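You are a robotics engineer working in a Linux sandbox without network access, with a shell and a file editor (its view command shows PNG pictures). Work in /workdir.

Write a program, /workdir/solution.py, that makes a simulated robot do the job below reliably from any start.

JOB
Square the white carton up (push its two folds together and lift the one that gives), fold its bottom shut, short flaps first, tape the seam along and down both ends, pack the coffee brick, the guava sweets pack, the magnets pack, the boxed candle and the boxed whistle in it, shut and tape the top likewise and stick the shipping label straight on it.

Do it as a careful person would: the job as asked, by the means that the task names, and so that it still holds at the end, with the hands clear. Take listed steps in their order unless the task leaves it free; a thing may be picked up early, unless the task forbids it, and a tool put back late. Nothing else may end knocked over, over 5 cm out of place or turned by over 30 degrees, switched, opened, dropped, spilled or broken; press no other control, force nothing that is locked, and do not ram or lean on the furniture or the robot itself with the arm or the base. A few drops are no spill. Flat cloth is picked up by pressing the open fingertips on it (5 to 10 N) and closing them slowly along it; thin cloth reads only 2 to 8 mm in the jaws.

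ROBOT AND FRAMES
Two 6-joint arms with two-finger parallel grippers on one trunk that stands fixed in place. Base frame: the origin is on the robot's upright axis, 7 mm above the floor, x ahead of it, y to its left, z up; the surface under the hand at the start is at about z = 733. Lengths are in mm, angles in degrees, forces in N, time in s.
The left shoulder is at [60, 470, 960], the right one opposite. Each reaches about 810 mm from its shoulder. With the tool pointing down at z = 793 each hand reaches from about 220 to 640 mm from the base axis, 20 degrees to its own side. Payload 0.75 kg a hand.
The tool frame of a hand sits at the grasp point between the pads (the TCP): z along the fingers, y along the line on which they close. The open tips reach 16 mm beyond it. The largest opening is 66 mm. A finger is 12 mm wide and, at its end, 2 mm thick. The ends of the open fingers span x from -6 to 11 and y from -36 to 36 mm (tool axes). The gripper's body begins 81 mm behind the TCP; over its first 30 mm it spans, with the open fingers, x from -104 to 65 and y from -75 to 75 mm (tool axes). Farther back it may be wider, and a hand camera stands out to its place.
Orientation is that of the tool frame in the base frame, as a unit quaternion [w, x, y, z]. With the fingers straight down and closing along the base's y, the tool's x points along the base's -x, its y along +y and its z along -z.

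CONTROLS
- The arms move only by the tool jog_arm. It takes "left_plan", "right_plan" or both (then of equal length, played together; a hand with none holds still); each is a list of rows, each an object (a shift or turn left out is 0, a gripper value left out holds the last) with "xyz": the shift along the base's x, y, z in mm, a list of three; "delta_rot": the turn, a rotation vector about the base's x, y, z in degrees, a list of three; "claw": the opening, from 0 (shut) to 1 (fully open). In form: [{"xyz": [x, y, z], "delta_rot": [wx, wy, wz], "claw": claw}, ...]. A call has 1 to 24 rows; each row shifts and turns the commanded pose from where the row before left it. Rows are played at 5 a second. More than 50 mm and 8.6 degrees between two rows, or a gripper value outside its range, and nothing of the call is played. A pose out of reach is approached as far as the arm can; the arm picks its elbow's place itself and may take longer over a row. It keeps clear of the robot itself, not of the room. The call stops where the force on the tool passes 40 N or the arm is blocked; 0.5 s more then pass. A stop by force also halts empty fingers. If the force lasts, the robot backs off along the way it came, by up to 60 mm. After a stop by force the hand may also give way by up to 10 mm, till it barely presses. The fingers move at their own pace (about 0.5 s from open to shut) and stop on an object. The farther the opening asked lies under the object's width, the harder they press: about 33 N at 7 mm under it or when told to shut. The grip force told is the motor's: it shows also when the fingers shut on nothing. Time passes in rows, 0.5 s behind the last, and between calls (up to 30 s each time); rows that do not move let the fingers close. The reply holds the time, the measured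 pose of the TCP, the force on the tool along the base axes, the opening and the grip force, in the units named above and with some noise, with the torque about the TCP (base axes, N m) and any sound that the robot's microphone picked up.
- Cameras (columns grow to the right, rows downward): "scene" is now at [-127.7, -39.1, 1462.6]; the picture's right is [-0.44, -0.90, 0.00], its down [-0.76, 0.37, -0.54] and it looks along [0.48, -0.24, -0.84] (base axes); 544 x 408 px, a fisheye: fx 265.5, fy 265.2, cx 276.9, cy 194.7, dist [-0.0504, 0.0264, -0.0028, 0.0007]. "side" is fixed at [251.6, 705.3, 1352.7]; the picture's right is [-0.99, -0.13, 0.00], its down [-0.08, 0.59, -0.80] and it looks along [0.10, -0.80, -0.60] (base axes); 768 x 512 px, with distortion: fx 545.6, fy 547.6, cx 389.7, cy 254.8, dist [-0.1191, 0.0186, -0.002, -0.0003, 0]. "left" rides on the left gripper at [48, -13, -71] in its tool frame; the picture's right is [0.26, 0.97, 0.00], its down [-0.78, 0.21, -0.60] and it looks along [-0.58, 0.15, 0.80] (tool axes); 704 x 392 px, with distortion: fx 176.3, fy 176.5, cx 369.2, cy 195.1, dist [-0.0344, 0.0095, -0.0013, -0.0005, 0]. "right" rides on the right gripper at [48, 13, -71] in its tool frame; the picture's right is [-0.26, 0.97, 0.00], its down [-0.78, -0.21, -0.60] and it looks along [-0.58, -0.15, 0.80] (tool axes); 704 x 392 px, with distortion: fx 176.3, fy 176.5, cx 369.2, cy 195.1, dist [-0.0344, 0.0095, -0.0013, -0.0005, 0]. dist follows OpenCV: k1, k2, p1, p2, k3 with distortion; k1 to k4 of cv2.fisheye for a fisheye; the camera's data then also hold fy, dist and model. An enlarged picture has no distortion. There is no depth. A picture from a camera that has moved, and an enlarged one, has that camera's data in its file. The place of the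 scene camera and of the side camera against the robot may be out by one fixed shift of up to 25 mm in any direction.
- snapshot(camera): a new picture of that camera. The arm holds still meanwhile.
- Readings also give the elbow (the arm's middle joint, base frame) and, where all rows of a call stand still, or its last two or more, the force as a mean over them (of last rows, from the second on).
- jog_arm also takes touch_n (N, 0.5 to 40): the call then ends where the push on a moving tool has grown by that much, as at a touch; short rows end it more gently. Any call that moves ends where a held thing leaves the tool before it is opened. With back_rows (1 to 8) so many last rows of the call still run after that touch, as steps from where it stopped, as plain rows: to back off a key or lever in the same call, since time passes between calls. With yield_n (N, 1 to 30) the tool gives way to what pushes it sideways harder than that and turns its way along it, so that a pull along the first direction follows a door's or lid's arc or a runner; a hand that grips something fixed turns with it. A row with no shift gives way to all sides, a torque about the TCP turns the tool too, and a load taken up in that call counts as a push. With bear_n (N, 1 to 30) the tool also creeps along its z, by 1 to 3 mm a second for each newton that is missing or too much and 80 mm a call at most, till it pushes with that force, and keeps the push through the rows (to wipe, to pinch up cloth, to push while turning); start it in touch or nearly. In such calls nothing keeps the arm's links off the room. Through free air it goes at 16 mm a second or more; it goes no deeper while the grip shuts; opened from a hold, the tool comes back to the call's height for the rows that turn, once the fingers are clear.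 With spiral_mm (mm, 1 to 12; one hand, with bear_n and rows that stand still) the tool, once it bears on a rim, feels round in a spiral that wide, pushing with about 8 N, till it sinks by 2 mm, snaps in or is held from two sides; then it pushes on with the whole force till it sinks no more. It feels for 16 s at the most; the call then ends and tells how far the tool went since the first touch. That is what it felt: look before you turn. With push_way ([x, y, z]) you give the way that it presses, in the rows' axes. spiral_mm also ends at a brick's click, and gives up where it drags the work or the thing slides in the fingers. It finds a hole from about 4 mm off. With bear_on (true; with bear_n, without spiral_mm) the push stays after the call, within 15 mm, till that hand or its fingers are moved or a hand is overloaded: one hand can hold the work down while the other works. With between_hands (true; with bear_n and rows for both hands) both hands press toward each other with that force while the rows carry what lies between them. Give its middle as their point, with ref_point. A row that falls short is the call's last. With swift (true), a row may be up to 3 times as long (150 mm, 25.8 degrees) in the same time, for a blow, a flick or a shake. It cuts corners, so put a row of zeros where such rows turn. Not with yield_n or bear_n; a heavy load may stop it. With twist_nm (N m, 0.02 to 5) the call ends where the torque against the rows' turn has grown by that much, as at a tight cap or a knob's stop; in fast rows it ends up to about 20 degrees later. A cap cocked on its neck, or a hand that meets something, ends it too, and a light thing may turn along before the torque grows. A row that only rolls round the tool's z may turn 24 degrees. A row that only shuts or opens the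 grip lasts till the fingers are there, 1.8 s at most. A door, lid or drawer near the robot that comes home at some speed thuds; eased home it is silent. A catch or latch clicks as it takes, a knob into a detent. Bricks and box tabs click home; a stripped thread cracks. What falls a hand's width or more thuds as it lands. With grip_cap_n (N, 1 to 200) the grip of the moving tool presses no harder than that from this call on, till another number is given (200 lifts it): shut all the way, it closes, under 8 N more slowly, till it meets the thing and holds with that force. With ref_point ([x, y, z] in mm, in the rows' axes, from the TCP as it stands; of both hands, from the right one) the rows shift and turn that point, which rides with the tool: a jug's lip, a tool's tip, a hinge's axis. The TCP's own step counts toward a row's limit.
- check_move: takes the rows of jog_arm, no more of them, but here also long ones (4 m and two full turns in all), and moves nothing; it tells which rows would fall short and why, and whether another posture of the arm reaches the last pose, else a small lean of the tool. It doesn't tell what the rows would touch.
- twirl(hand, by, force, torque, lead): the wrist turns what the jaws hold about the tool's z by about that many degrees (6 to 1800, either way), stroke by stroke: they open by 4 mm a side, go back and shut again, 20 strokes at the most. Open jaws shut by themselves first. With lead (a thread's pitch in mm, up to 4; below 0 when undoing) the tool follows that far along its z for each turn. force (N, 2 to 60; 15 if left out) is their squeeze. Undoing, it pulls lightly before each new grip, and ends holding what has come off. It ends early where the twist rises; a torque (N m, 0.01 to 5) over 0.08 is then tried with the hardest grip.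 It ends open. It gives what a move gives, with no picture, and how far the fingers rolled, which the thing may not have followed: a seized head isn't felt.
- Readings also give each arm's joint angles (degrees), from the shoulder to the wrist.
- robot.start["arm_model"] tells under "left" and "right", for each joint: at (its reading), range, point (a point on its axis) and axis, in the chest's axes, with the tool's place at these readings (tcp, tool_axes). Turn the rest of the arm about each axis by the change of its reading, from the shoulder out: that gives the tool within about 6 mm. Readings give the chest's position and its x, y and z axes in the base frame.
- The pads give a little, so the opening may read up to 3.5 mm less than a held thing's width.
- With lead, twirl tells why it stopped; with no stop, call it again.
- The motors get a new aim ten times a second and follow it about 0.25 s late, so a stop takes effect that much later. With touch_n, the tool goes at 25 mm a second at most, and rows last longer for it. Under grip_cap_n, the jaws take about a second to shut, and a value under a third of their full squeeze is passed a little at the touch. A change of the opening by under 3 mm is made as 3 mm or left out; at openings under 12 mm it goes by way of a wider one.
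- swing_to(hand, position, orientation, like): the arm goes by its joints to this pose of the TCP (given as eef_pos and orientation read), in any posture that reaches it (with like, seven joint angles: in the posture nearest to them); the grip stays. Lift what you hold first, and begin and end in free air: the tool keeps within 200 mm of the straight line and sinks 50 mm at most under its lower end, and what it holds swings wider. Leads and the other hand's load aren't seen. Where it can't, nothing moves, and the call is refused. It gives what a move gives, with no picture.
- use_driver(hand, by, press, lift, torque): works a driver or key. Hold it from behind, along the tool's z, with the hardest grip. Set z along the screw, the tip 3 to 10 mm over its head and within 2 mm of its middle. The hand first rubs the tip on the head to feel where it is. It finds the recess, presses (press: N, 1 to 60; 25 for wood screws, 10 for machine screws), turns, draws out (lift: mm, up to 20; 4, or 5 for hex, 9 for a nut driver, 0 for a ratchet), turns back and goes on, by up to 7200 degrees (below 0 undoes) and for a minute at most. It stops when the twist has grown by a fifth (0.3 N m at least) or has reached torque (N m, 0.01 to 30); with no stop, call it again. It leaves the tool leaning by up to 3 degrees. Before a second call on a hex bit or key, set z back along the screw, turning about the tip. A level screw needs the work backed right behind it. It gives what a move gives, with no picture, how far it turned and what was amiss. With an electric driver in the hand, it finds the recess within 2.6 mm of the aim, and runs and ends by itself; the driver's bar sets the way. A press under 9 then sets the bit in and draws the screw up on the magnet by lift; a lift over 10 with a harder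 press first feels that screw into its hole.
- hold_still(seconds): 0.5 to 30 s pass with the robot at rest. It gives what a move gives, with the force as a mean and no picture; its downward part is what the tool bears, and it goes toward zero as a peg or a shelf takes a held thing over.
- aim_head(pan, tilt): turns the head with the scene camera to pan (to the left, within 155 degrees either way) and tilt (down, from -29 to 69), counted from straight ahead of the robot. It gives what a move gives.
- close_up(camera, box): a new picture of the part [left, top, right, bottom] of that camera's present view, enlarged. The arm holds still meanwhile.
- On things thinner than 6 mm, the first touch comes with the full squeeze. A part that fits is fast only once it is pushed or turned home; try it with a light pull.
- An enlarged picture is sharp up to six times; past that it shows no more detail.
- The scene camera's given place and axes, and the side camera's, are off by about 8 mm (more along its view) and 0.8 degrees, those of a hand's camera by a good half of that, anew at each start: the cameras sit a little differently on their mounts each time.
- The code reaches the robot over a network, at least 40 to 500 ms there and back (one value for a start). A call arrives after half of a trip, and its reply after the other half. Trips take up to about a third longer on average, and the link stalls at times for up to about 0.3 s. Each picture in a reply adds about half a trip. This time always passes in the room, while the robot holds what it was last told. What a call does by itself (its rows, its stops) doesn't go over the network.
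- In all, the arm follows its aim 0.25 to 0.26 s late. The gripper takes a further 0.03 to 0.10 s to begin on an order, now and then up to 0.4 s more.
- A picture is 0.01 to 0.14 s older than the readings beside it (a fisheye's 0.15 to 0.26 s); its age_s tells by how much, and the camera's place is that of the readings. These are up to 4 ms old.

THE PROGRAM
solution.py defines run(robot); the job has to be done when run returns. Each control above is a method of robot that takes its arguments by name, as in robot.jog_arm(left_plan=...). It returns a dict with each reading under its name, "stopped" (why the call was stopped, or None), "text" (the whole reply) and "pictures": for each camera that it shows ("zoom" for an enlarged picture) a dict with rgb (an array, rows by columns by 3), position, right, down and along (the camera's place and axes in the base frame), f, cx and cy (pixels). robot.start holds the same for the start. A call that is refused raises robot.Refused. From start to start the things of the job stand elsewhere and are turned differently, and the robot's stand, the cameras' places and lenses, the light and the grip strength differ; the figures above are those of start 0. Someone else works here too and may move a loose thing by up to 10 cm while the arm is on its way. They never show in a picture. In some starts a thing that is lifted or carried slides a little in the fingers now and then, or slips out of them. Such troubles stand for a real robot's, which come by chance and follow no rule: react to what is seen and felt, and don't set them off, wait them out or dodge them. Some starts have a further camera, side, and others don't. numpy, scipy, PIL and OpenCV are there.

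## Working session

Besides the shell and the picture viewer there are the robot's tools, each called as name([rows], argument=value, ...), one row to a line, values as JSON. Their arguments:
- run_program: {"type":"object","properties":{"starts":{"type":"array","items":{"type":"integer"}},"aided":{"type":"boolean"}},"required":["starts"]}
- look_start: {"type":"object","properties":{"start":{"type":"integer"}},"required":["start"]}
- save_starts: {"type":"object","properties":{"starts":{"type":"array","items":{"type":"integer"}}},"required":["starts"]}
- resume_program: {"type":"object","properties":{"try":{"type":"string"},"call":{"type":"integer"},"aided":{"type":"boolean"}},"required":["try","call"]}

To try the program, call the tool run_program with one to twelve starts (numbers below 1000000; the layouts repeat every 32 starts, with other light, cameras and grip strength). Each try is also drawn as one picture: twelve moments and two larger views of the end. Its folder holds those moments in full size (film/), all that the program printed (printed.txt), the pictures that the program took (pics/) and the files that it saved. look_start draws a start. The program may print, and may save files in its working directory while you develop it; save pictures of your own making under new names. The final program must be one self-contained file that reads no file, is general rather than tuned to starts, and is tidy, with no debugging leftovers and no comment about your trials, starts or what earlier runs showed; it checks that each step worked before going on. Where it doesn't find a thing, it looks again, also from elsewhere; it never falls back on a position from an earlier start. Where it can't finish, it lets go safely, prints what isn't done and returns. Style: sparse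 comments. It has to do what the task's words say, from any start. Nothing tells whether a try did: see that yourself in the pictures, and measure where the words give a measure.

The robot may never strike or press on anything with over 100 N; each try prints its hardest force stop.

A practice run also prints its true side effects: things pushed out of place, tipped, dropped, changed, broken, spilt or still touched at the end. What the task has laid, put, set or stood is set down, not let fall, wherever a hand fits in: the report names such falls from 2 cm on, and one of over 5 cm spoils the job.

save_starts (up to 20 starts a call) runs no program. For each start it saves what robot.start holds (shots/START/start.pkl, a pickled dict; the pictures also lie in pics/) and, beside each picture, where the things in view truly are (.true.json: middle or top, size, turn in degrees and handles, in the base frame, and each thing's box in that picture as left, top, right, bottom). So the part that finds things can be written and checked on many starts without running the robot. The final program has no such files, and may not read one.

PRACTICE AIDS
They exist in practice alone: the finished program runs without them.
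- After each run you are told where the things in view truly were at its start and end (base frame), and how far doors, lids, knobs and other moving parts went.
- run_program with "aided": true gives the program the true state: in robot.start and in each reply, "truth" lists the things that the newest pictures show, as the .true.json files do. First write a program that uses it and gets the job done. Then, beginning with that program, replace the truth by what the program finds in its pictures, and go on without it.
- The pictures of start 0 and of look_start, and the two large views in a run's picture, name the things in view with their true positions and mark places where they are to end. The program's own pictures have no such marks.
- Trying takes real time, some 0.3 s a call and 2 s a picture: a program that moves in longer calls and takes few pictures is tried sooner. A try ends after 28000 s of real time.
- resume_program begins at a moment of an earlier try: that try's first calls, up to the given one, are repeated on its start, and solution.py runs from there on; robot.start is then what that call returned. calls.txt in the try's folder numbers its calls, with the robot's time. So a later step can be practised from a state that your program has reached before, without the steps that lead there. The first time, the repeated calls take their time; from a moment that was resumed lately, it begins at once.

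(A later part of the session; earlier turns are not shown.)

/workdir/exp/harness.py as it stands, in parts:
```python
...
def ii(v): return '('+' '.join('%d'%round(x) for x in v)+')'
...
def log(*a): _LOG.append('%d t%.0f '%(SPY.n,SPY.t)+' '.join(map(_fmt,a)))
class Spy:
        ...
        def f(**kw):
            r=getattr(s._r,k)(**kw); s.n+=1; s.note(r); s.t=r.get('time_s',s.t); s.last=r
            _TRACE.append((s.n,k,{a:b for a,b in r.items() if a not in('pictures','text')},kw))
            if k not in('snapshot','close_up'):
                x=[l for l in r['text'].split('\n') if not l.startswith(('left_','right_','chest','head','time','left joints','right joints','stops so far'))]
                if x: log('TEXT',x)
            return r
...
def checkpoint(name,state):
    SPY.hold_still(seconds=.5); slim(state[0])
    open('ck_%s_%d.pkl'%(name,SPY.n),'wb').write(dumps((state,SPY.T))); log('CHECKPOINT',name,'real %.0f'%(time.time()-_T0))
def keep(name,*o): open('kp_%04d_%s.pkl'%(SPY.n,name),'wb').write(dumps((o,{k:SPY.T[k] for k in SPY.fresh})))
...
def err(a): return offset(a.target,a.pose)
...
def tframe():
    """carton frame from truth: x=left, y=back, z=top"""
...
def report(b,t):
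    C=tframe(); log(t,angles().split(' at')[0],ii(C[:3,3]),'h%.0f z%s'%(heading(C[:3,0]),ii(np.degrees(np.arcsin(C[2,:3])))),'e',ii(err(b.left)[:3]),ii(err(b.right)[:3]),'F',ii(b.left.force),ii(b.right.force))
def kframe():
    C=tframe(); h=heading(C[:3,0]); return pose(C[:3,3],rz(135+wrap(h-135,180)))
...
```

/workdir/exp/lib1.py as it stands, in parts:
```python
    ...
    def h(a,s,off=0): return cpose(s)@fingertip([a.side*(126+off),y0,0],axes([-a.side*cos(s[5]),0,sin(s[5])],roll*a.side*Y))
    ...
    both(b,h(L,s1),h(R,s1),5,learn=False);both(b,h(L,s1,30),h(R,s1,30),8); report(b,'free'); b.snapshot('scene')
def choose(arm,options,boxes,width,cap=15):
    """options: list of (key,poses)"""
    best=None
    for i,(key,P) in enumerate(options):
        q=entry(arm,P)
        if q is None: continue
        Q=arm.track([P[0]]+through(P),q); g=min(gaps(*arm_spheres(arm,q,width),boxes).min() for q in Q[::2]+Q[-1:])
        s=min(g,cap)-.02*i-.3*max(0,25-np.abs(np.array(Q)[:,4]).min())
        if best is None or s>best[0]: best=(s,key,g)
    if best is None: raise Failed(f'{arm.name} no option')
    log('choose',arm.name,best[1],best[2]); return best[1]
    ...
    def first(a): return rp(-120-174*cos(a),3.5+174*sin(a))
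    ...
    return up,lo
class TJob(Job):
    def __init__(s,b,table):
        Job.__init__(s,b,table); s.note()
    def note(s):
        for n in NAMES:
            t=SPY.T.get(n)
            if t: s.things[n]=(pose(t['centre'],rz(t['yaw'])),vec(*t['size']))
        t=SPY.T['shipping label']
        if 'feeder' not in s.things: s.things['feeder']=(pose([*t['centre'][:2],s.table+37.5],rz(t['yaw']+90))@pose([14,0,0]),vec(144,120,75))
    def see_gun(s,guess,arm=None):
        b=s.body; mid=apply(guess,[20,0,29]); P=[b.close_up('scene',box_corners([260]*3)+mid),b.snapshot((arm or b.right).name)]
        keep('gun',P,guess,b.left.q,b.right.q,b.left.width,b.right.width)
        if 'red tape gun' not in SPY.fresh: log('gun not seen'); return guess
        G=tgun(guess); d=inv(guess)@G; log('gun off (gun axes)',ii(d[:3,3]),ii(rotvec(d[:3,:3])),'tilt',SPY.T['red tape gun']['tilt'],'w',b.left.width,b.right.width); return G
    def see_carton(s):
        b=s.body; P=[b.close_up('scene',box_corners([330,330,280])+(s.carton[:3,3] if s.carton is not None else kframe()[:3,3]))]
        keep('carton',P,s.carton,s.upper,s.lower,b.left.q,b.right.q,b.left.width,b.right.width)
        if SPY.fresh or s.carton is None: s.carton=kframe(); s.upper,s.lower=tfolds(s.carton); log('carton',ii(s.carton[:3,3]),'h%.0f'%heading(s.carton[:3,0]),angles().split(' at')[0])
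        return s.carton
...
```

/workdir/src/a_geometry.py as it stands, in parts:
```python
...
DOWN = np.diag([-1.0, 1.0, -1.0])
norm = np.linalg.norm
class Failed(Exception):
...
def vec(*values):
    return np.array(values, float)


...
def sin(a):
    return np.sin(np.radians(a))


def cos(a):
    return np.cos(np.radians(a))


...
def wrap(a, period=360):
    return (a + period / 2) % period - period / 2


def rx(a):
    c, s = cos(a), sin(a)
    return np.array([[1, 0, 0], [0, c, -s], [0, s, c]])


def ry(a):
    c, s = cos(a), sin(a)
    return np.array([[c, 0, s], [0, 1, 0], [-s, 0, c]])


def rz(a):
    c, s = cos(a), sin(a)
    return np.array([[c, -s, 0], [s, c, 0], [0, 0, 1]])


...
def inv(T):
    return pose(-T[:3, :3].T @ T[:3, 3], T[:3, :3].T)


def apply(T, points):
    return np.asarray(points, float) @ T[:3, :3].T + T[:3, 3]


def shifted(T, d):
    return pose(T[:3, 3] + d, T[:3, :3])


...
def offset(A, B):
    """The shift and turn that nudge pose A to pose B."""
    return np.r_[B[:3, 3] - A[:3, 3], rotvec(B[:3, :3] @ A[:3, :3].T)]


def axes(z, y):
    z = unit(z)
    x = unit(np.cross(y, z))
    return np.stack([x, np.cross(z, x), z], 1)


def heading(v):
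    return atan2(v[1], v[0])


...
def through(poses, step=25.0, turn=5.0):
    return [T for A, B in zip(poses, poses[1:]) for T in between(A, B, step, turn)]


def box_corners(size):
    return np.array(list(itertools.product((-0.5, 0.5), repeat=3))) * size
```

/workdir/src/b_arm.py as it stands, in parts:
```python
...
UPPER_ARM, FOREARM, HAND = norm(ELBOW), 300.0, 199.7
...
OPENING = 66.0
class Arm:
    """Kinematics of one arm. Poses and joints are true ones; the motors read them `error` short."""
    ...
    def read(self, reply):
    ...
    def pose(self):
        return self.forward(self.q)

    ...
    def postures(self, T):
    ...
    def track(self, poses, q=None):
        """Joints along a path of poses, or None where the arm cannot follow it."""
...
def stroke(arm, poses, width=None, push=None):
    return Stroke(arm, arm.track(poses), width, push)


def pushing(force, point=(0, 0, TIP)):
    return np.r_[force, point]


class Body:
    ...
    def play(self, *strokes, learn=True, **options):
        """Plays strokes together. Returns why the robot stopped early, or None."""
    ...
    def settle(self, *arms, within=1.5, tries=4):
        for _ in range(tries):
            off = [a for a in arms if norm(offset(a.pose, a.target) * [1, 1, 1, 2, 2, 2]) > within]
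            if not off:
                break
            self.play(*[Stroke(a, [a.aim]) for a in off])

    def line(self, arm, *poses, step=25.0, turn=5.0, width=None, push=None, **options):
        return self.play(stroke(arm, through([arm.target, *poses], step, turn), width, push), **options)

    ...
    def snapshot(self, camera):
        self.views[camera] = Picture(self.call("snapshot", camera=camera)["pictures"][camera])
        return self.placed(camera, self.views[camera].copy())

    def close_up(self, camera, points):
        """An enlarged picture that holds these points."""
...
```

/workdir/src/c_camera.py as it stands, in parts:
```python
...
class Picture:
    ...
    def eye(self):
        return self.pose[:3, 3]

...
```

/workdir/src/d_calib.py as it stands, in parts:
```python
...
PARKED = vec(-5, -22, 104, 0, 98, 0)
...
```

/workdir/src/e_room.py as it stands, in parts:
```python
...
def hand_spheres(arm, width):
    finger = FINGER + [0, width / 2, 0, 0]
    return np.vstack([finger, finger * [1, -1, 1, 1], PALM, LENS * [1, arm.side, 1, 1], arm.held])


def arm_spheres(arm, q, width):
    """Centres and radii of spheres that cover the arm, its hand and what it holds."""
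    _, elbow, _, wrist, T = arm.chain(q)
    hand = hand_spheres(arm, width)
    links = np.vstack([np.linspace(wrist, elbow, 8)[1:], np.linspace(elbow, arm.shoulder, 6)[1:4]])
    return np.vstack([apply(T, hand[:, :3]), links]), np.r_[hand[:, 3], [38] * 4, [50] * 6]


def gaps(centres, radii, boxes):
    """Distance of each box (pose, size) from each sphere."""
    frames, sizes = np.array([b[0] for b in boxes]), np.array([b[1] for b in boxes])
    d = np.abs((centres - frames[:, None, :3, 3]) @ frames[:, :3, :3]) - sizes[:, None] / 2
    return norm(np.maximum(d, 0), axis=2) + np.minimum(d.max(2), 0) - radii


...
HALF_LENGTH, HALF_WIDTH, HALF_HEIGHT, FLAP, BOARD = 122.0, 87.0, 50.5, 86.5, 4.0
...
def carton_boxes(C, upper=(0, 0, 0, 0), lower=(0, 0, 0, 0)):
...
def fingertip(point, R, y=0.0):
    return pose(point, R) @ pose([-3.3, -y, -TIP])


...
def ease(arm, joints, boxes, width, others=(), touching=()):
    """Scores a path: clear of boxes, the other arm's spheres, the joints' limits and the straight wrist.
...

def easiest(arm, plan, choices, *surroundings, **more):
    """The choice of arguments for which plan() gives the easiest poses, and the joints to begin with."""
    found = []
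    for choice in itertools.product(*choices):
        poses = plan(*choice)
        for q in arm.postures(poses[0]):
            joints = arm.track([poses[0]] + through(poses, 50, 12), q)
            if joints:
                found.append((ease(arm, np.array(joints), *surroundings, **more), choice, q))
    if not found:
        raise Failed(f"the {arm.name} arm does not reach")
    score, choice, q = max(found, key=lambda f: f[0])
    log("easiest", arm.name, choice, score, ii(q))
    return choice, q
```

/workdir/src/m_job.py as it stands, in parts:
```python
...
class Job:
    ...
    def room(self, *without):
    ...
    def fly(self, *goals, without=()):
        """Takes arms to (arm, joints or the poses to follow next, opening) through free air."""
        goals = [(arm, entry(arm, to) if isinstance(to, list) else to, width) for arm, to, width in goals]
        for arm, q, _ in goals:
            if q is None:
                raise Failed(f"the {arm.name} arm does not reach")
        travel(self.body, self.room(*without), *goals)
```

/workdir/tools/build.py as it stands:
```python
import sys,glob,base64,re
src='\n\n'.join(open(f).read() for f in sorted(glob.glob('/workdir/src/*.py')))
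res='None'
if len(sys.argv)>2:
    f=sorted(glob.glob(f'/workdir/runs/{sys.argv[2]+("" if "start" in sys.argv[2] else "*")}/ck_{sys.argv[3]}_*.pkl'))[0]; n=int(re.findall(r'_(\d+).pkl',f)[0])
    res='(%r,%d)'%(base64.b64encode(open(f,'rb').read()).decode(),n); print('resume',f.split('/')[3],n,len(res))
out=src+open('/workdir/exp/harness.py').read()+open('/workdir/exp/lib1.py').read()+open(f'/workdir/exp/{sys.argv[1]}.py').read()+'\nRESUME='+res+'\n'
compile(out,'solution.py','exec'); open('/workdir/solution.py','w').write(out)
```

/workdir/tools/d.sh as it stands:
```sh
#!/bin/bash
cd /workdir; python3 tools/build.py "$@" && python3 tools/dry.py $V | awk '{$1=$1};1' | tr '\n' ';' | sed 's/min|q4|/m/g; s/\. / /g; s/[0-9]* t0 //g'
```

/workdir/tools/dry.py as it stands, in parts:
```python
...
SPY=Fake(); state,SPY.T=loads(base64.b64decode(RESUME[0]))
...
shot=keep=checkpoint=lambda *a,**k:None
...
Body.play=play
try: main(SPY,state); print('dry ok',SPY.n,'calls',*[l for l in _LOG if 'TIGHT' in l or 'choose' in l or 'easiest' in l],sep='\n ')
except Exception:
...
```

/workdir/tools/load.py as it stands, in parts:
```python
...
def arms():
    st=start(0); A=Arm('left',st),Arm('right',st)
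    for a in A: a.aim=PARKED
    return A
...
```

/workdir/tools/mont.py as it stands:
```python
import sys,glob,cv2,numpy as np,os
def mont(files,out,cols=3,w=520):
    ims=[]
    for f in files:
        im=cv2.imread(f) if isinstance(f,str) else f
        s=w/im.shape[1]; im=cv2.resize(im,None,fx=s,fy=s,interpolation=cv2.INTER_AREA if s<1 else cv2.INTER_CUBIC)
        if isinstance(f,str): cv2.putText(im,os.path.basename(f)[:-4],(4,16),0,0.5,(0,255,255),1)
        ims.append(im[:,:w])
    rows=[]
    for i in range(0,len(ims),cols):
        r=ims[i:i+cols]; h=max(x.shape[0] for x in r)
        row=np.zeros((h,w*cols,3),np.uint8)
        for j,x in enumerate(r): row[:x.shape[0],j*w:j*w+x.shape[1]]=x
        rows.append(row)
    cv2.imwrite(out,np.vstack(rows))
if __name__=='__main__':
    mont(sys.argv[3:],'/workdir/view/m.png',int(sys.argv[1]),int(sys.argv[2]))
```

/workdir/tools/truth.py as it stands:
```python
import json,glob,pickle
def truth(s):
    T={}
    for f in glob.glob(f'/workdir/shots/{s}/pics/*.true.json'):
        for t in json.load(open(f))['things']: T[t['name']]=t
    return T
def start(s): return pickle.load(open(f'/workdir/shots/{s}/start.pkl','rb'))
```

View /workdir/view/m2.png

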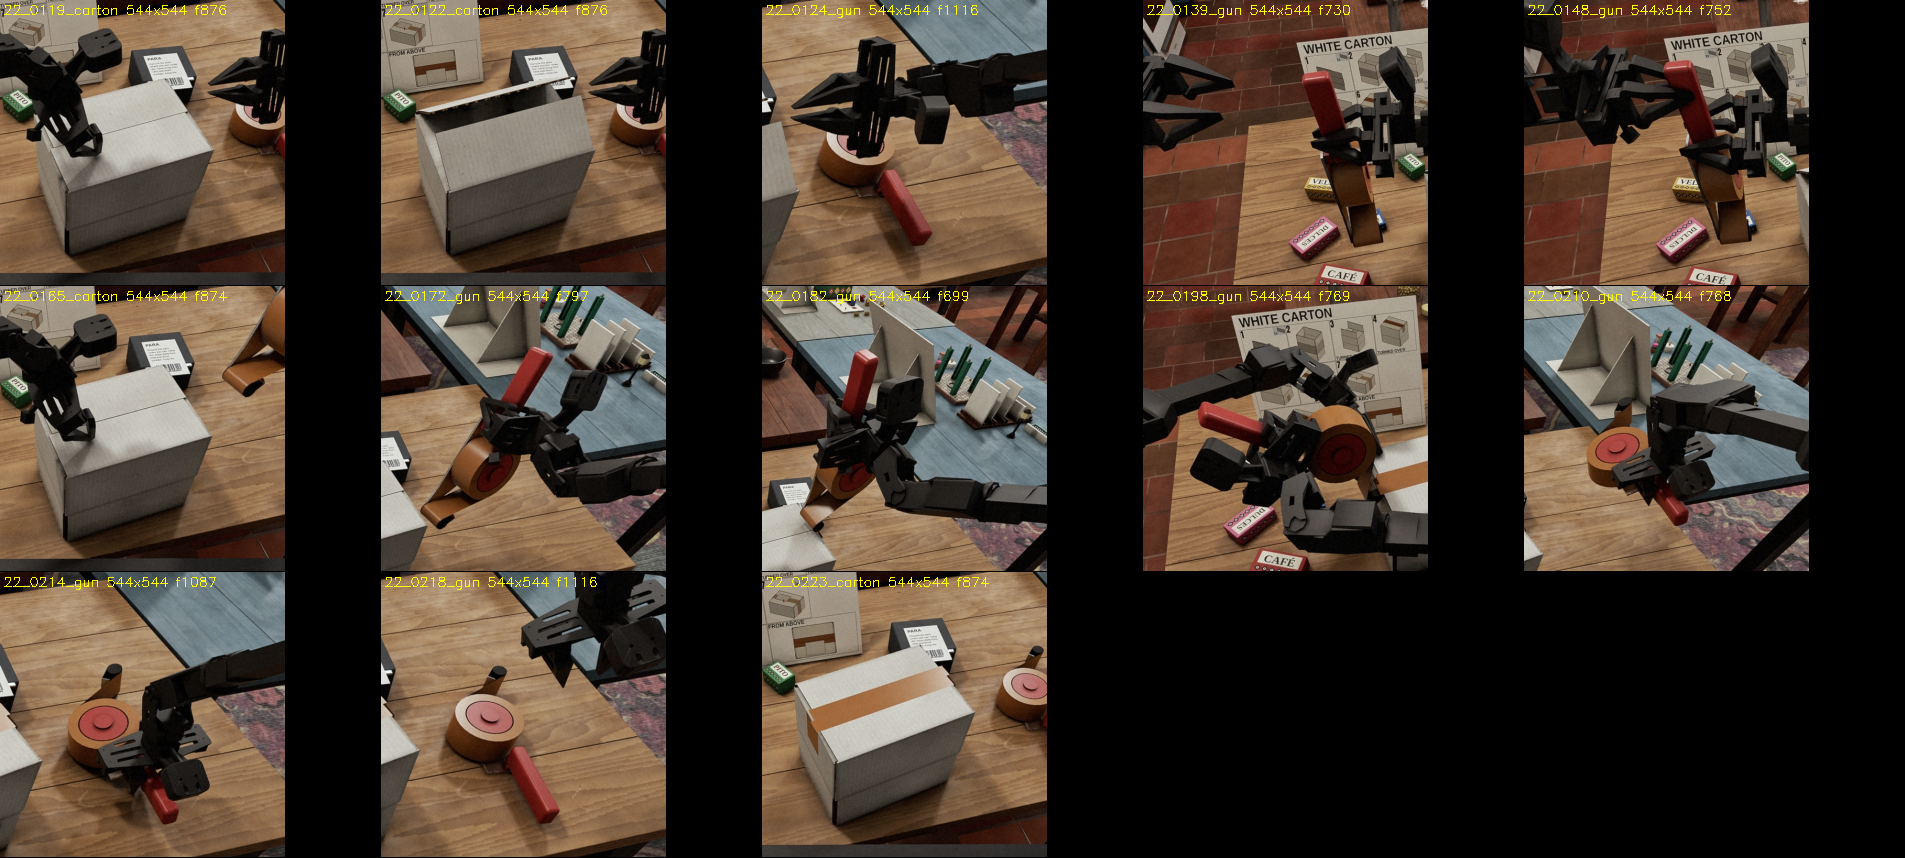

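```bash
cd /workdir; cat > src/o_carry.py <<'E'
# ---------------------------------------------------------------- carrying the carton between both hands


def carton_pose(x, y, z, head, roll=0):
    return pose([x, y, z], rz(head) @ rx(roll))


def wall_grip(C, side, spot, turn, off=0):
    """Both fingertips on an end wall. They hold only when the fingers are nearly square to it."""
    R = C[:3, :3] @ rx(turn) @ axes(-side * X, -side * Y)
    return fingertip(apply(C, [side * (HALF_LENGTH + BOARD + off), *spot]), R @ ry(-9 * R[2, 0]))


def carry_course(table, start, goal):
    height = table + 215 if goal[4] != start[4] else start[2] + 30
    corners = [start, [*start[:2], height, *start[3:]], [*goal[:2], height, *goal[3:]], goal + 15 * np.eye(5)[2], goal]
    course = [start]
    for a, b, pace in zip(corners, np.array(corners[1:]), (1, 1.4, 1, 0.25)):
        course += list(np.linspace(a, b, int(max(norm((b - a)[:3]) / 16, norm((b - a)[3:]) / 5) / pace) + 2)[1:])
    return [carton_pose(*state) for state in course]


def carry(job, goal, spot, opening):
    """Lifts the carton by its end walls and sets it down at goal (x, y, z, heading, roll)."""
    body, C = job.body, job.carton
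    course = carry_course(job.table, vec(*C[:3, 3], heading(C[:3, 0]), 90 * round(C[2, 1])), vec(*goal))
    turns, entries = {}, []
    for arm in body.arms:
        def way(turn):
            return [wall_grip(C, arm.side, spot, turn, 30)] + [wall_grip(T, arm.side, spot, turn) for T in course[::-3][::-1]]
        (turns[arm],), q = easiest(arm, way, [range(0, 360, 20)], job.room("carton"), opening)
        entries.append((arm, q, opening))
    job.fly(*entries)

    def both(poses, offs=None):
        body.play(*[stroke(a, [wall_grip(T, a.side, spot, turns[a], off) for T in poses for off in offs or [0]],
                           push=None if offs else [pushing(-8 * a.side * T[:3, 0]) for T in poses]) for a in body.arms], learn=False)

    body.settle(*body.arms, within=2.5)
    both([C], (24, 18, 12, 8, 4, 0))
    both([C] + course)
    both(course[-1:], (0, 5, 12, 20, 30))
    job.carton = course[-1]


def turn_over(job, place):
    carry(job, [*place[:2], job.table + HALF_HEIGHT + BOARD / 2, place[2], -180], (0, -17), 44)
    job.carton = job.carton @ pose(R=rx(180))
    job.upper, job.lower = np.zeros(4), np.full(4, 90.0)
E
cat > exp/e36.py <<'E'
def main(robot,st):
    b,job=st[:2]; L,R=b.arms
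    turn_over(job,(375,-80,112)); report(b,'set'); job.fly((L,PARKED,66),(R,PARKED,66)); job.see_carton(); checkpoint('flip',(b,job))
E
V=-v tools/d.sh e36 077_start22 back
```

```text
resume 077_start22 224 28224
File "solution.py", line 1316, in main;turn_over(job,(375,-80,112)); report(b,'set'); job.fly((L,PARKED,66),(R,PARKED,66)); job.see_carton(); checkpoint('flip',(b,job));File "solution.py", line 873, in turn_over;carry(job, [*place[:2], job.table + HALF_HEIGHT + BOARD / 2, place[2], -180], (0, -17), 44);File "solution.py", line 1175, in carry;L,R=b.arms;AttributeError: 'TJob' object has no attribute 'arms';;[];
```

```bash
cd /workdir && python3 - <<'E'
p='/workdir/exp/lib1.py'; s=open(p).read()
s=s[s.index('def choose'):]
open(p,'w').write(s)
E
V=-v tools/d.sh e36 077_start22 back
```

```text
resume 077_start22 224 28224
0 l 31 [ 51 37 127 160 70 45.] m 64;0 r 22 [ 3 56 77 68 105 83.] m 98;2 l 6 [ 53 39 121 161 66 47.] m 66;2 r 6 [ 6 55 80 70 102 82.] m 102;3 l 47 [ 48 46 124 155 76 -136.] m 48;3 r 47 [ 10 58 85 74 95 -104.] m 95;5 l 5 [ 46 45 130 153 81 -138.] m 76;5 r 5 [ 7 59 83 71 98 -104.] m 95;6 l 36 [ -5 -22 104 0 98 0.] m 78;6 r 23 [ -5 -22 104 0 98 0.] m 98;dry ok;8;calls;easiest left (220,) -0.50 (51 37 127 160 70 45);easiest right (220,) -11.70 (3 56 77 68 105 83);
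```

```bash
cd /workdir && python3 - <<'E'
p='/workdir/src/e_room.py'; s=open(p).read()
s=s.replace("found.append((ease(arm, np.array(joints), *surroundings, **more), choice, q))","found.append((ease(arm, np.array(joints), *surroundings, **more), choice, joints))")
s=s.replace("""    score, choice, q = max(found, key=lambda f: f[0])
    log("easiest", arm.name, choice, score, ii(q))
    return choice, q""","""    score, choice, joints = max(found, key=lambda f: f[0])
    log("easiest", arm.name, choice, score, ii(joints[0]), worst(arm, joints, *surroundings[:2]))
    return choice, joints[0]""")
open(p,'w').write(s)
open('/workdir/exp/harness.py','a').write('''def worst(arm,joints,B,w):
    g=np.array([gaps(*arm_spheres(arm,q,w),B) for q in joints]); i=np.unravel_index(g.argmin(),g.shape)
    return 'gap %.0f at %d/%d box%s sph%d'%(g.min(),i[0],len(joints),ii(B[i[1]][1]),i[2]) if g.min()<10 else ''
''')
E
tools/d.sh e36 077_start22 back; sed -i 's/(375,-80,112)/(375,-40,100)/' exp/e36.py; echo; V=-v tools/d.sh e36 077_start22 back
```

```text
resume 077_start22 224 28224
dry ok;8;calls;easiest left (220,) -0.50 (51 37 127 160 70 45) gap 5 at 0/25 box(100 55 36) sph40;easiest right (220,) -11.70 (3 56 77 68 105 83) gap -9 at 0/25 box(176 128 58) sph40;
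resume 077_start22 224 28224
0 l 37 [ 52 39 127 162 75 64.] m 75;0 r 23 [ 3 57 77 70 106 102.] m 98;2 l 6 [ 53 41 121 163 70 65.] m 70;2 r 6 [ 6 56 81 72 104 101.] m 104;3 l 47 [ 32 49 120 127 81 -111.] m 51;3 r 47 [ 14 54 101 89 88 -95.] m 88;5 l 5 [ 28 48 124 124 84 -114.] m 81;5 r 5 [ 10 54 102 85 90 -95.] m 88;6 l 27 [ -5 -22 104 0 98 0.] m 84;6 r 23 [ -5 -22 104 0 98 0.] m 90;dry ok;8;calls;easiest left (240,) 0.30 (52 39 127 162 75 64) gap 3 at 24/25 box(1200 2000 100) sph37;easiest right (240,) -0.23 (3 57 77 70 106 102) gap 3 at 24/25 box(1200 2000 100) sph32;
```

```bash
cd /workdir && python3 - <<'E'
p='/workdir/src/o_carry.py'; s=open(p).read()
s=s.replace("""    carry(job, [*place[:2], job.table + HALF_HEIGHT + BOARD / 2, place[2], -180], (0, -17), 44)
""","""    x, y, head = place
    carry(job, [x - 30 * sin(head), y + 30 * cos(head), job.table + HALF_WIDTH + BOARD / 2, head, -90], (-40, 5), 50)
    job.see_carton()
    carry(job, [x, y, job.table + HALF_HEIGHT + BOARD / 2, head, -180], (-40, -26), 50)
""")
s=s.replace("[range(0, 360, 20)]","[range(0, 360, 15)]")
open(p,'w').write(s)
p='/workdir/exp/lib1.py'; s=open(p).read()
s=s.replace("if SPY.fresh or s.carton is None: s.carton=kframe();","if SPY.fresh or s.carton is None: s.carton=kframe() if s.carton is None else nearframe(s.carton);")
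s=s.replace("class TJob","""def nearframe(K):
    C=tframe(); C=min((C@pose(R=M) for M in(rx(0),rx(180),ry(180),rz(180))),key=lambda T:norm(offset(K,T)[3:])); log('carton off',ii(offset(K,C))); return C
class TJob""")
open(p,'w').write(s)
E
V=-v tools/d.sh e36 077_start22 back
```

```text
resume 077_start22 224 28224
0 l 27 [ 44 34 126 152 68 54.] m 68;0 r 27 [ 3 57 73 77 104 153.] m 98;2 l 6 [ 46 36 119 153 64 56.] m 64;2 r 6 [ 7 56 76 79 101 152.] m 101;3 l 32 [ 41 34 135 145 76 -39.] m 47;3 r 32 [ 15 37 117 88 81 41.] m 81;5 l 5 [ 37 33 139 141 80 -40.] m 76;5 r 5 [ 10 37 118 84 83 41.] m 81;6 l 3 [ 33 34 135 136 77 -37.] m 77;6 r 11 [ 10 40 115 92 84 -20.] m 84;7 l 6 [ 37 35 130 140 74 -36.] m 74;7 r 6 [ 14 40 115 96 82 -20.] m 82;8 l 37 [ 37 45 127 132 80 -129.] m 57;8 r 37 [ 15 48 112 88 86 -115.] m 81;10 l 5 [ 33 44 132 128 83 -131.] m 80;10 r 5 [ 10 48 112 84 87 -115.] m 86;11 l 28 [ -5 -22 104 0 98 0.] m 83;11 r 23 [ -5 -22 104 0 98 0.] m 88;dry ok;13;calls;easiest left (225,) 13.35 (44 34 126 152 68 54);easiest right (285,) 12.02 (3 57 73 77 104 153);easiest left (225,) 12.71 (33 34 135 136 77 -37);easiest right (225,) 14.57 (10 40 115 92 84 -20);
```

```bash
cd /workdir && cat > src/s_pack.py <<'E'
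# ---------------------------------------------------------------- packing

SLOTS = {"coffee brick": (57, -37, 0), "guava sweets pack": (-55, -37, 0), "boxed candle": (55, 40, 0),
         "boxed whistle": (-35, 40, 0), "magnets pack": (50, -34, 36)}
GENTLE_GRIP = 12


def thing_grip(size, turn, pitch):
    """The tool in a thing's frame; the fingers close across its width."""
    return pose([0, 0, 23 * cos(pitch) + 9 * abs(sin(pitch)) - size[2] / 2], rz(turn) @ ry(pitch) @ DOWN)


def hold_thing(arm, grip, size):
    centres = [(x * (size[0] - size[1]) / 2, 0, 0) for x in (-1, 0, 1)]
    arm.held = np.c_[apply(inv(grip), centres), [norm(size[1:]) / 2] * 3]


def slot_pose(job, name, turn, lean):
    size = job.things[name][1]
    lift = size[2] / 2 * cos(lean) + size[1] / 2 * abs(sin(lean)) + 1.5 * BOARD - HALF_HEIGHT + 1
    return job.carton @ pose(SLOTS[name] + lift * Z, rx(lean * np.sign(SLOTS[name][1])) @ rz(turn))


def from_above(T, height):
    return [shifted(T, height * Z), T]


def packing_plan(job, name):
    """The arm, the grip and the pose in the carton that suit a thing best, or None."""
    place, size = job.things[name]
    walls = job.room("carton", name)[1:] + carton_boxes(job.carton)[::3] + carton_boxes(job.carton, job.upper)[1::3]
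    plans = []
    for arm, pitch in itertools.product(job.body.arms, range(-40, 41, 10)):
        picks = ranked(arm, lambda turn: from_above(place @ thing_grip(size, turn, pitch), 90), [(0, 180)],
                       job.room(name)[1:], OPENING, touching=job.room()[:1])
        if picks:
            grip = thing_grip(size, *picks[0][1], pitch)
            puts = ranked(arm, lambda *c: from_above(slot_pose(job, name, *c) @ grip, 200), [(0, 180), (12, 17, 22)], walls, size[1] + 8)
            if puts:
                plans.append((min(picks[0][0], puts[0][0]) + 0.2 * puts[0][0], arm, grip, picks[0][2], puts[0][1], puts[0][2], pitch, picks[0][0], puts[0][0]))
    return max(plans, key=lambda p: p[0], default=None)


def pick(job, name, arm, grip, q):
    body = job.body
    job.fly((arm, q, OPENING))
    place, size = job.see_thing(name, arm)
    body.line(arm, shifted(place @ grip, size[2] * Z), step=15)
    body.settle(arm)
    body.line(arm, place @ grip, step=8)
    body.grip(arm, 0, grip_cap_n=GENTLE_GRIP)
    log("picked", name, arm.width, err(arm))
    if not size[1] - 9 < arm.width < size[1] + 4:
        raise Failed(f"the {name} is not in the fingers")
    hold_thing(arm, grip, size)
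    body.line(arm, shifted(place @ grip, 90 * Z), step=15)


def put(job, name, arm, grip, place, height):
    body, size = job.body, job.things[name][1]
    body.settle(arm, within=2.5)
    body.line(arm, shifted(place @ grip, 25 * Z), step=15)
    body.line(arm, place @ grip, step=5, learn=False)
    trace_thing(job, name, place, arm)
    body.grip(arm, size[1] + 8)
    arm.held = Arm.held
    job.things[name] = place, size
    body.line(arm, shifted(place @ grip, height * Z), step=15)
    trace_thing(job, name, place, arm)


def pack(job, name):
    plan = packing_plan(job, name)
    if plan is None:
        raise Failed(f"no hand can take the {name} to the carton")
    _, arm, grip, q, slot, over = plan[:6]
    log("plan", name, arm.name, plan[6:], slot, ii(q), ii(over))
    pick(job, name, arm, grip, q)
    job.fly((arm, over, None), without=[name])
    put(job, name, arm, grip, slot_pose(job, name, *slot), 200)
    job.things[name] = slot_pose(job, name, 0, 0), job.things[name][1]
E
python3 - <<'E'
p='/workdir/src/e_room.py'; s=open(p).read()
s=s[:s.index('def easiest')]+'''def ranked(arm, plan, choices, *surroundings, **more):
    """Score, arguments and first joints of each way to follow the poses that plan() gives, the easiest first."""
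    found = []
    for choice in itertools.product(*choices):
        poses = plan(*choice)
        for q in arm.postures(poses[0]):
            joints = arm.track([poses[0]] + through(poses, 50, 12), q)
            if joints:
                found.append((ease(arm, np.array(joints), *surroundings, **more), choice, q))
    return sorted(found, key=lambda f: -f[0])


def easiest(arm, plan, choices, *surroundings, **more):
    found = ranked(arm, plan, choices, *surroundings, **more)
    if not found:
        raise Failed(f"the {arm.name} arm does not reach")
    score, choice, q = found[0]
    log("easiest", arm.name, choice, score, ii(q), worst(arm, arm.track(plan(*choice)[:1] + through(plan(*choice), 50, 12), q), *surroundings[:2]))
    return choice, q
'''
open(p,'w').write(s)
p='/workdir/exp/lib1.py'; s=open(p).read()
s=s.replace("    def see_carton(s):","""    def see_thing(s,n,arm):
        b=s.body; P=[b.snapshot(arm.name)]; P.append(b.close_up(arm.name,box_corners([130,130,60])+s.things[n][0][:3,3])); keep('thing',P,n,s.things[n]); t=SPY.T[n]; T=pose(t['centre'],rz(t['yaw']))
        s.things[n]=(T,vec(*t['size'])); return s.things[n]
    def see_carton(s):""")
s+='''def trace_thing(job,n,place,arm):
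    t=SPY.T[n]; log(n,'' if n in SPY.fresh else '?','in K',ii(apply(inv(job.carton),t['centre'])),'want',ii(apply(inv(job.carton),place[:3,3])),'yaw',wrap(t['yaw']-heading(job.carton[:3,0]),180),'tilt',t['tilt'],'e',ii(err(arm)),arm.width,'carton',ii(offset(job.carton,kframe())[[0,1,5]]))
'''
open(p,'w').write(s)
E
cat > exp/e36.py <<'E'
def main(robot,st):
    b,job=st[:2]; L,R=b.arms
    turn_over(job,(375,-40,100)); report(b,'set'); job.fly((L,PARKED,66),(R,PARKED,66)); job.see_carton(); checkpoint('flip',(b,job))
    for n in SLOTS:
        try: pack(job,n)
        except Failed as e: log('easiest',e)
    job.fly((L,PARKED,66),(R,PARKED,66)); job.see_carton(); shot(b,'p','side',job.carton[:3,3],400); checkpoint('packed',(b,job))
E
sed -i "s/or 'easiest' in l/or 'easiest' in l or 'plan' in l/" tools/dry.py; time tools/d.sh e36 077_start22 back | sed 's/np.float64//g'
```

```text
resume 077_start22 224 28224
File "solution.py", line 1400, in main;job.fly((L,PARKED,66),(R,PARKED,66)); job.see_carton(); shot(b,'p','side',job.carton[:3,3],400); checkpoint('packed',(b,job));File "solution.py", line 829, in fly;travel(self.body, self.room(*without), *goals);File "solution.py", line 731, in travel;raise Failed("no free way for the " + " and ".join(g[0].name for g in goals) + " arm");Failed: no free way for the left and right arm;;['plan magnets pack left (0, (13.469697888817425), (-5.930003794427048)) (180, 22) (38 32 84 0 64 152) (61 41 40 -21 92 -21)', 'easiest no free way for the left arm'];
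real	0m30.277s
user	0m28.828s
sys	0m0.143s
```

```bash
cd /workdir && cat > /tmp/t.py <<'E'
exec(open('/workdir/tools/load.py').read())
L,R=arms()
S={"coffee brick":(100,55,36),"guava sweets pack":(100,50,30),"boxed candle":(85,40,38),"boxed whistle":(60,45,34),"magnets pack":(70,50,24)}
job=Job(None,736); job.carton=carton_pose(375,-40,788.5,100); job.things={n:(pose([0,0,0]),vec(*s)) for n,s in S.items()}
walls=carton_boxes(job.carton)[::3]+carton_boxes(job.carton)[1::3]
for n,s in S.items():
    out=[]
    for pitch,turn,lean in itertools.product(range(-40,41,5),(0,180),(12,15,18,21,24)):
        T=slot_pose(job,n,turn,lean)@thing_grip(s,0,pitch); h=hand_spheres(L,s[1]+8)
        g=np.array([gaps(apply(shifted(T,z*Z),h[:,:3]),h[:,3],walls).min(0) for z in(0,20,40,60,90)]).min(0)
        out.append((round(g.min()),int(g.argmin()),pitch,turn,lean,round(norm(T[:3,3]-HAND*T[:3,2]-L.shoulder)),len(L.postures(T)),len(L.postures(shifted(T,200*Z)))))
    print(n); [print('  ',[o for o in sorted(out,reverse=True) if o[3]==t][:5]) for t in(0,180)]
E
python3 /tmp/t.py
```

```text
coffee brick
   [(7, 32, -30, 0, 24, 628, 0, 0), (5, 32, -35, 0, 24, 644, 0, 0), (3, 40, -25, 0, 24, 612, 0, 0), (3, 40, -25, 0, 21, 615, 0, 0), (3, 32, -40, 0, 24, 659, 0, 0)]
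   [(9, 32, 20, 180, 24, 596, 0, 0), (8, 37, 25, 180, 24, 612, 0, 0), (8, 32, 15, 180, 24, 580, 1, 0), (8, 32, 10, 180, 24, 563, 1, 0), (7, 37, 30, 180, 24, 628, 0, 0)]
guava sweets pack
   [(8, 42, 25, 0, 24, 558, 2, 2), (8, 42, 20, 0, 24, 572, 2, 0), (8, 32, 30, 0, 24, 545, 2, 2), (7, 37, 15, 0, 24, 587, 2, 0), (7, 37, 10, 0, 24, 603, 0, 0)]
   [(8, 37, -30, 180, 24, 545, 2, 2), (6, 37, -35, 180, 24, 533, 2, 2), (5, 40, -25, 180, 24, 558, 2, 2), (4, 37, -25, 180, 21, 561, 2, 2), (4, 37, -40, 180, 24, 523, 2, 1)]
boxed candle
   [(5, 40, -25, 0, 24, 641, 0, 0), (3, 37, -30, 0, 24, 654, 0, 0), (1, 37, -35, 0, 24, 666, 0, 0), (-1, 37, -25, 0, 21, 637, 0, 0), (-1, 37, -40, 0, 24, 678, 0, 0)]
   [(8, 32, 10, 180, 24, 598, 0, 0), (7, 43, 5, 180, 24, 583, 2, 0), (7, 32, 15, 180, 24, 613, 0, 0), (6, 32, 20, 180, 24, 627, 0, 0), (5, 32, 25, 180, 24, 641, 0, 0)]
boxed whistle
   [(9, 37, 5, 0, 24, 633, 0, 0), (9, 37, -5, 0, 24, 665, 0, 0), (8, 37, 15, 0, 24, 601, 0, 0), (8, 37, 10, 0, 24, 617, 0, 0), (8, 37, 0, 0, 24, 649, 0, 0)]
   [(7, 32, -20, 180, 24, 585, 2, 0), (6, 32, -25, 180, 24, 570, 2, 0), (4, 32, -30, 180, 24, 555, 2, 2), (1, 42, -35, 180, 24, 540, 2, 2), (1, 32, -20, 180, 21, 581, 2, 0)]
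magnets pack
   [(8, 37, -35, 0, 24, 648, 0, 0), (8, 32, -25, 0, 21, 620, 0, 0), (8, 32, -40, 0, 24, 663, 0, 0), (7, 37, -30, 0, 24, 633, 0, 0), (7, 32, -30, 0, 21, 636, 0, 0)]
   [(8, 37, 25, 180, 21, 620, 0, 0), (7, 32, 20, 180, 21, 605, 0, 0), (6, 32, 15, 180, 21, 588, 2, 0), (6, 32, 10, 180, 21, 572, 2, 0), (6, 32, 5, 180, 21, 556, 2, 0)]
```

```bash
cd /workdir && python3 - <<'E'
p='/workdir/src/s_pack.py'; s=open(p).read()
a=s.index('    size = job.things[name][1]\n    lift'); b=s.index('def from_above')
s=s[:a]+'''    """A thing in its place in the carton, tipped toward the middle on its inner edge so that the hand fits in."""
    size, row = job.things[name][1], np.sign(SLOTS[name][1])
    edge = SLOTS[name] + vec(0, -row * size[1] / 2, 1.5 * BOARD - HALF_HEIGHT + 1)
    return job.carton @ pose(edge, rx(row * lean)) @ pose(size * [0, row, 1] / 2, rz(turn))


'''+s[b:]
s=s.replace("(12, 17, 22)","(16, 19)").replace("(50, -34, 36)","(50, -37, 36)")
s=s.replace("@ grip, 200)","@ grip, 200 - SLOTS[name][2])").replace("*slot), 200)","*slot), 200 - SLOTS[name][2])")
open(p,'w').write(s)
E
sed -i 's/(375,-40,100)/(355,15,100)/' exp/e36.py;  time tools/d.sh e36 077_start22 back | sed 's/np.float64//g; s/\(\.[0-9]\)[0-9]*/\1/g'
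```

```text
resume 077_start22 224 28224
File "solution.py", line 1401, in main;job.fly((L,PARKED,66),(R,PARKED,66)); job.see_carton(); shot(b,'p','side',job.carton[:3,3],400); checkpoint('packed',(b,job));File "solution.py", line 829, in fly;travel(self.body, self.room(*without), *goals);File "solution.py", line 731, in travel;raise Failed("no free way for the " + " and ".join(g[0].name for g in goals) + " arm");Failed: no free way for the left and right arm;;['plan magnets pack left (20, (-5.2), (-0.3)) (180, 19) (34 24 101 17 39 137) (61 43 44 -25 106 -20)', 'easiest no free way for the left arm'];
real	0m28.230s
user	0m27.041s
sys	0m0.111s
```

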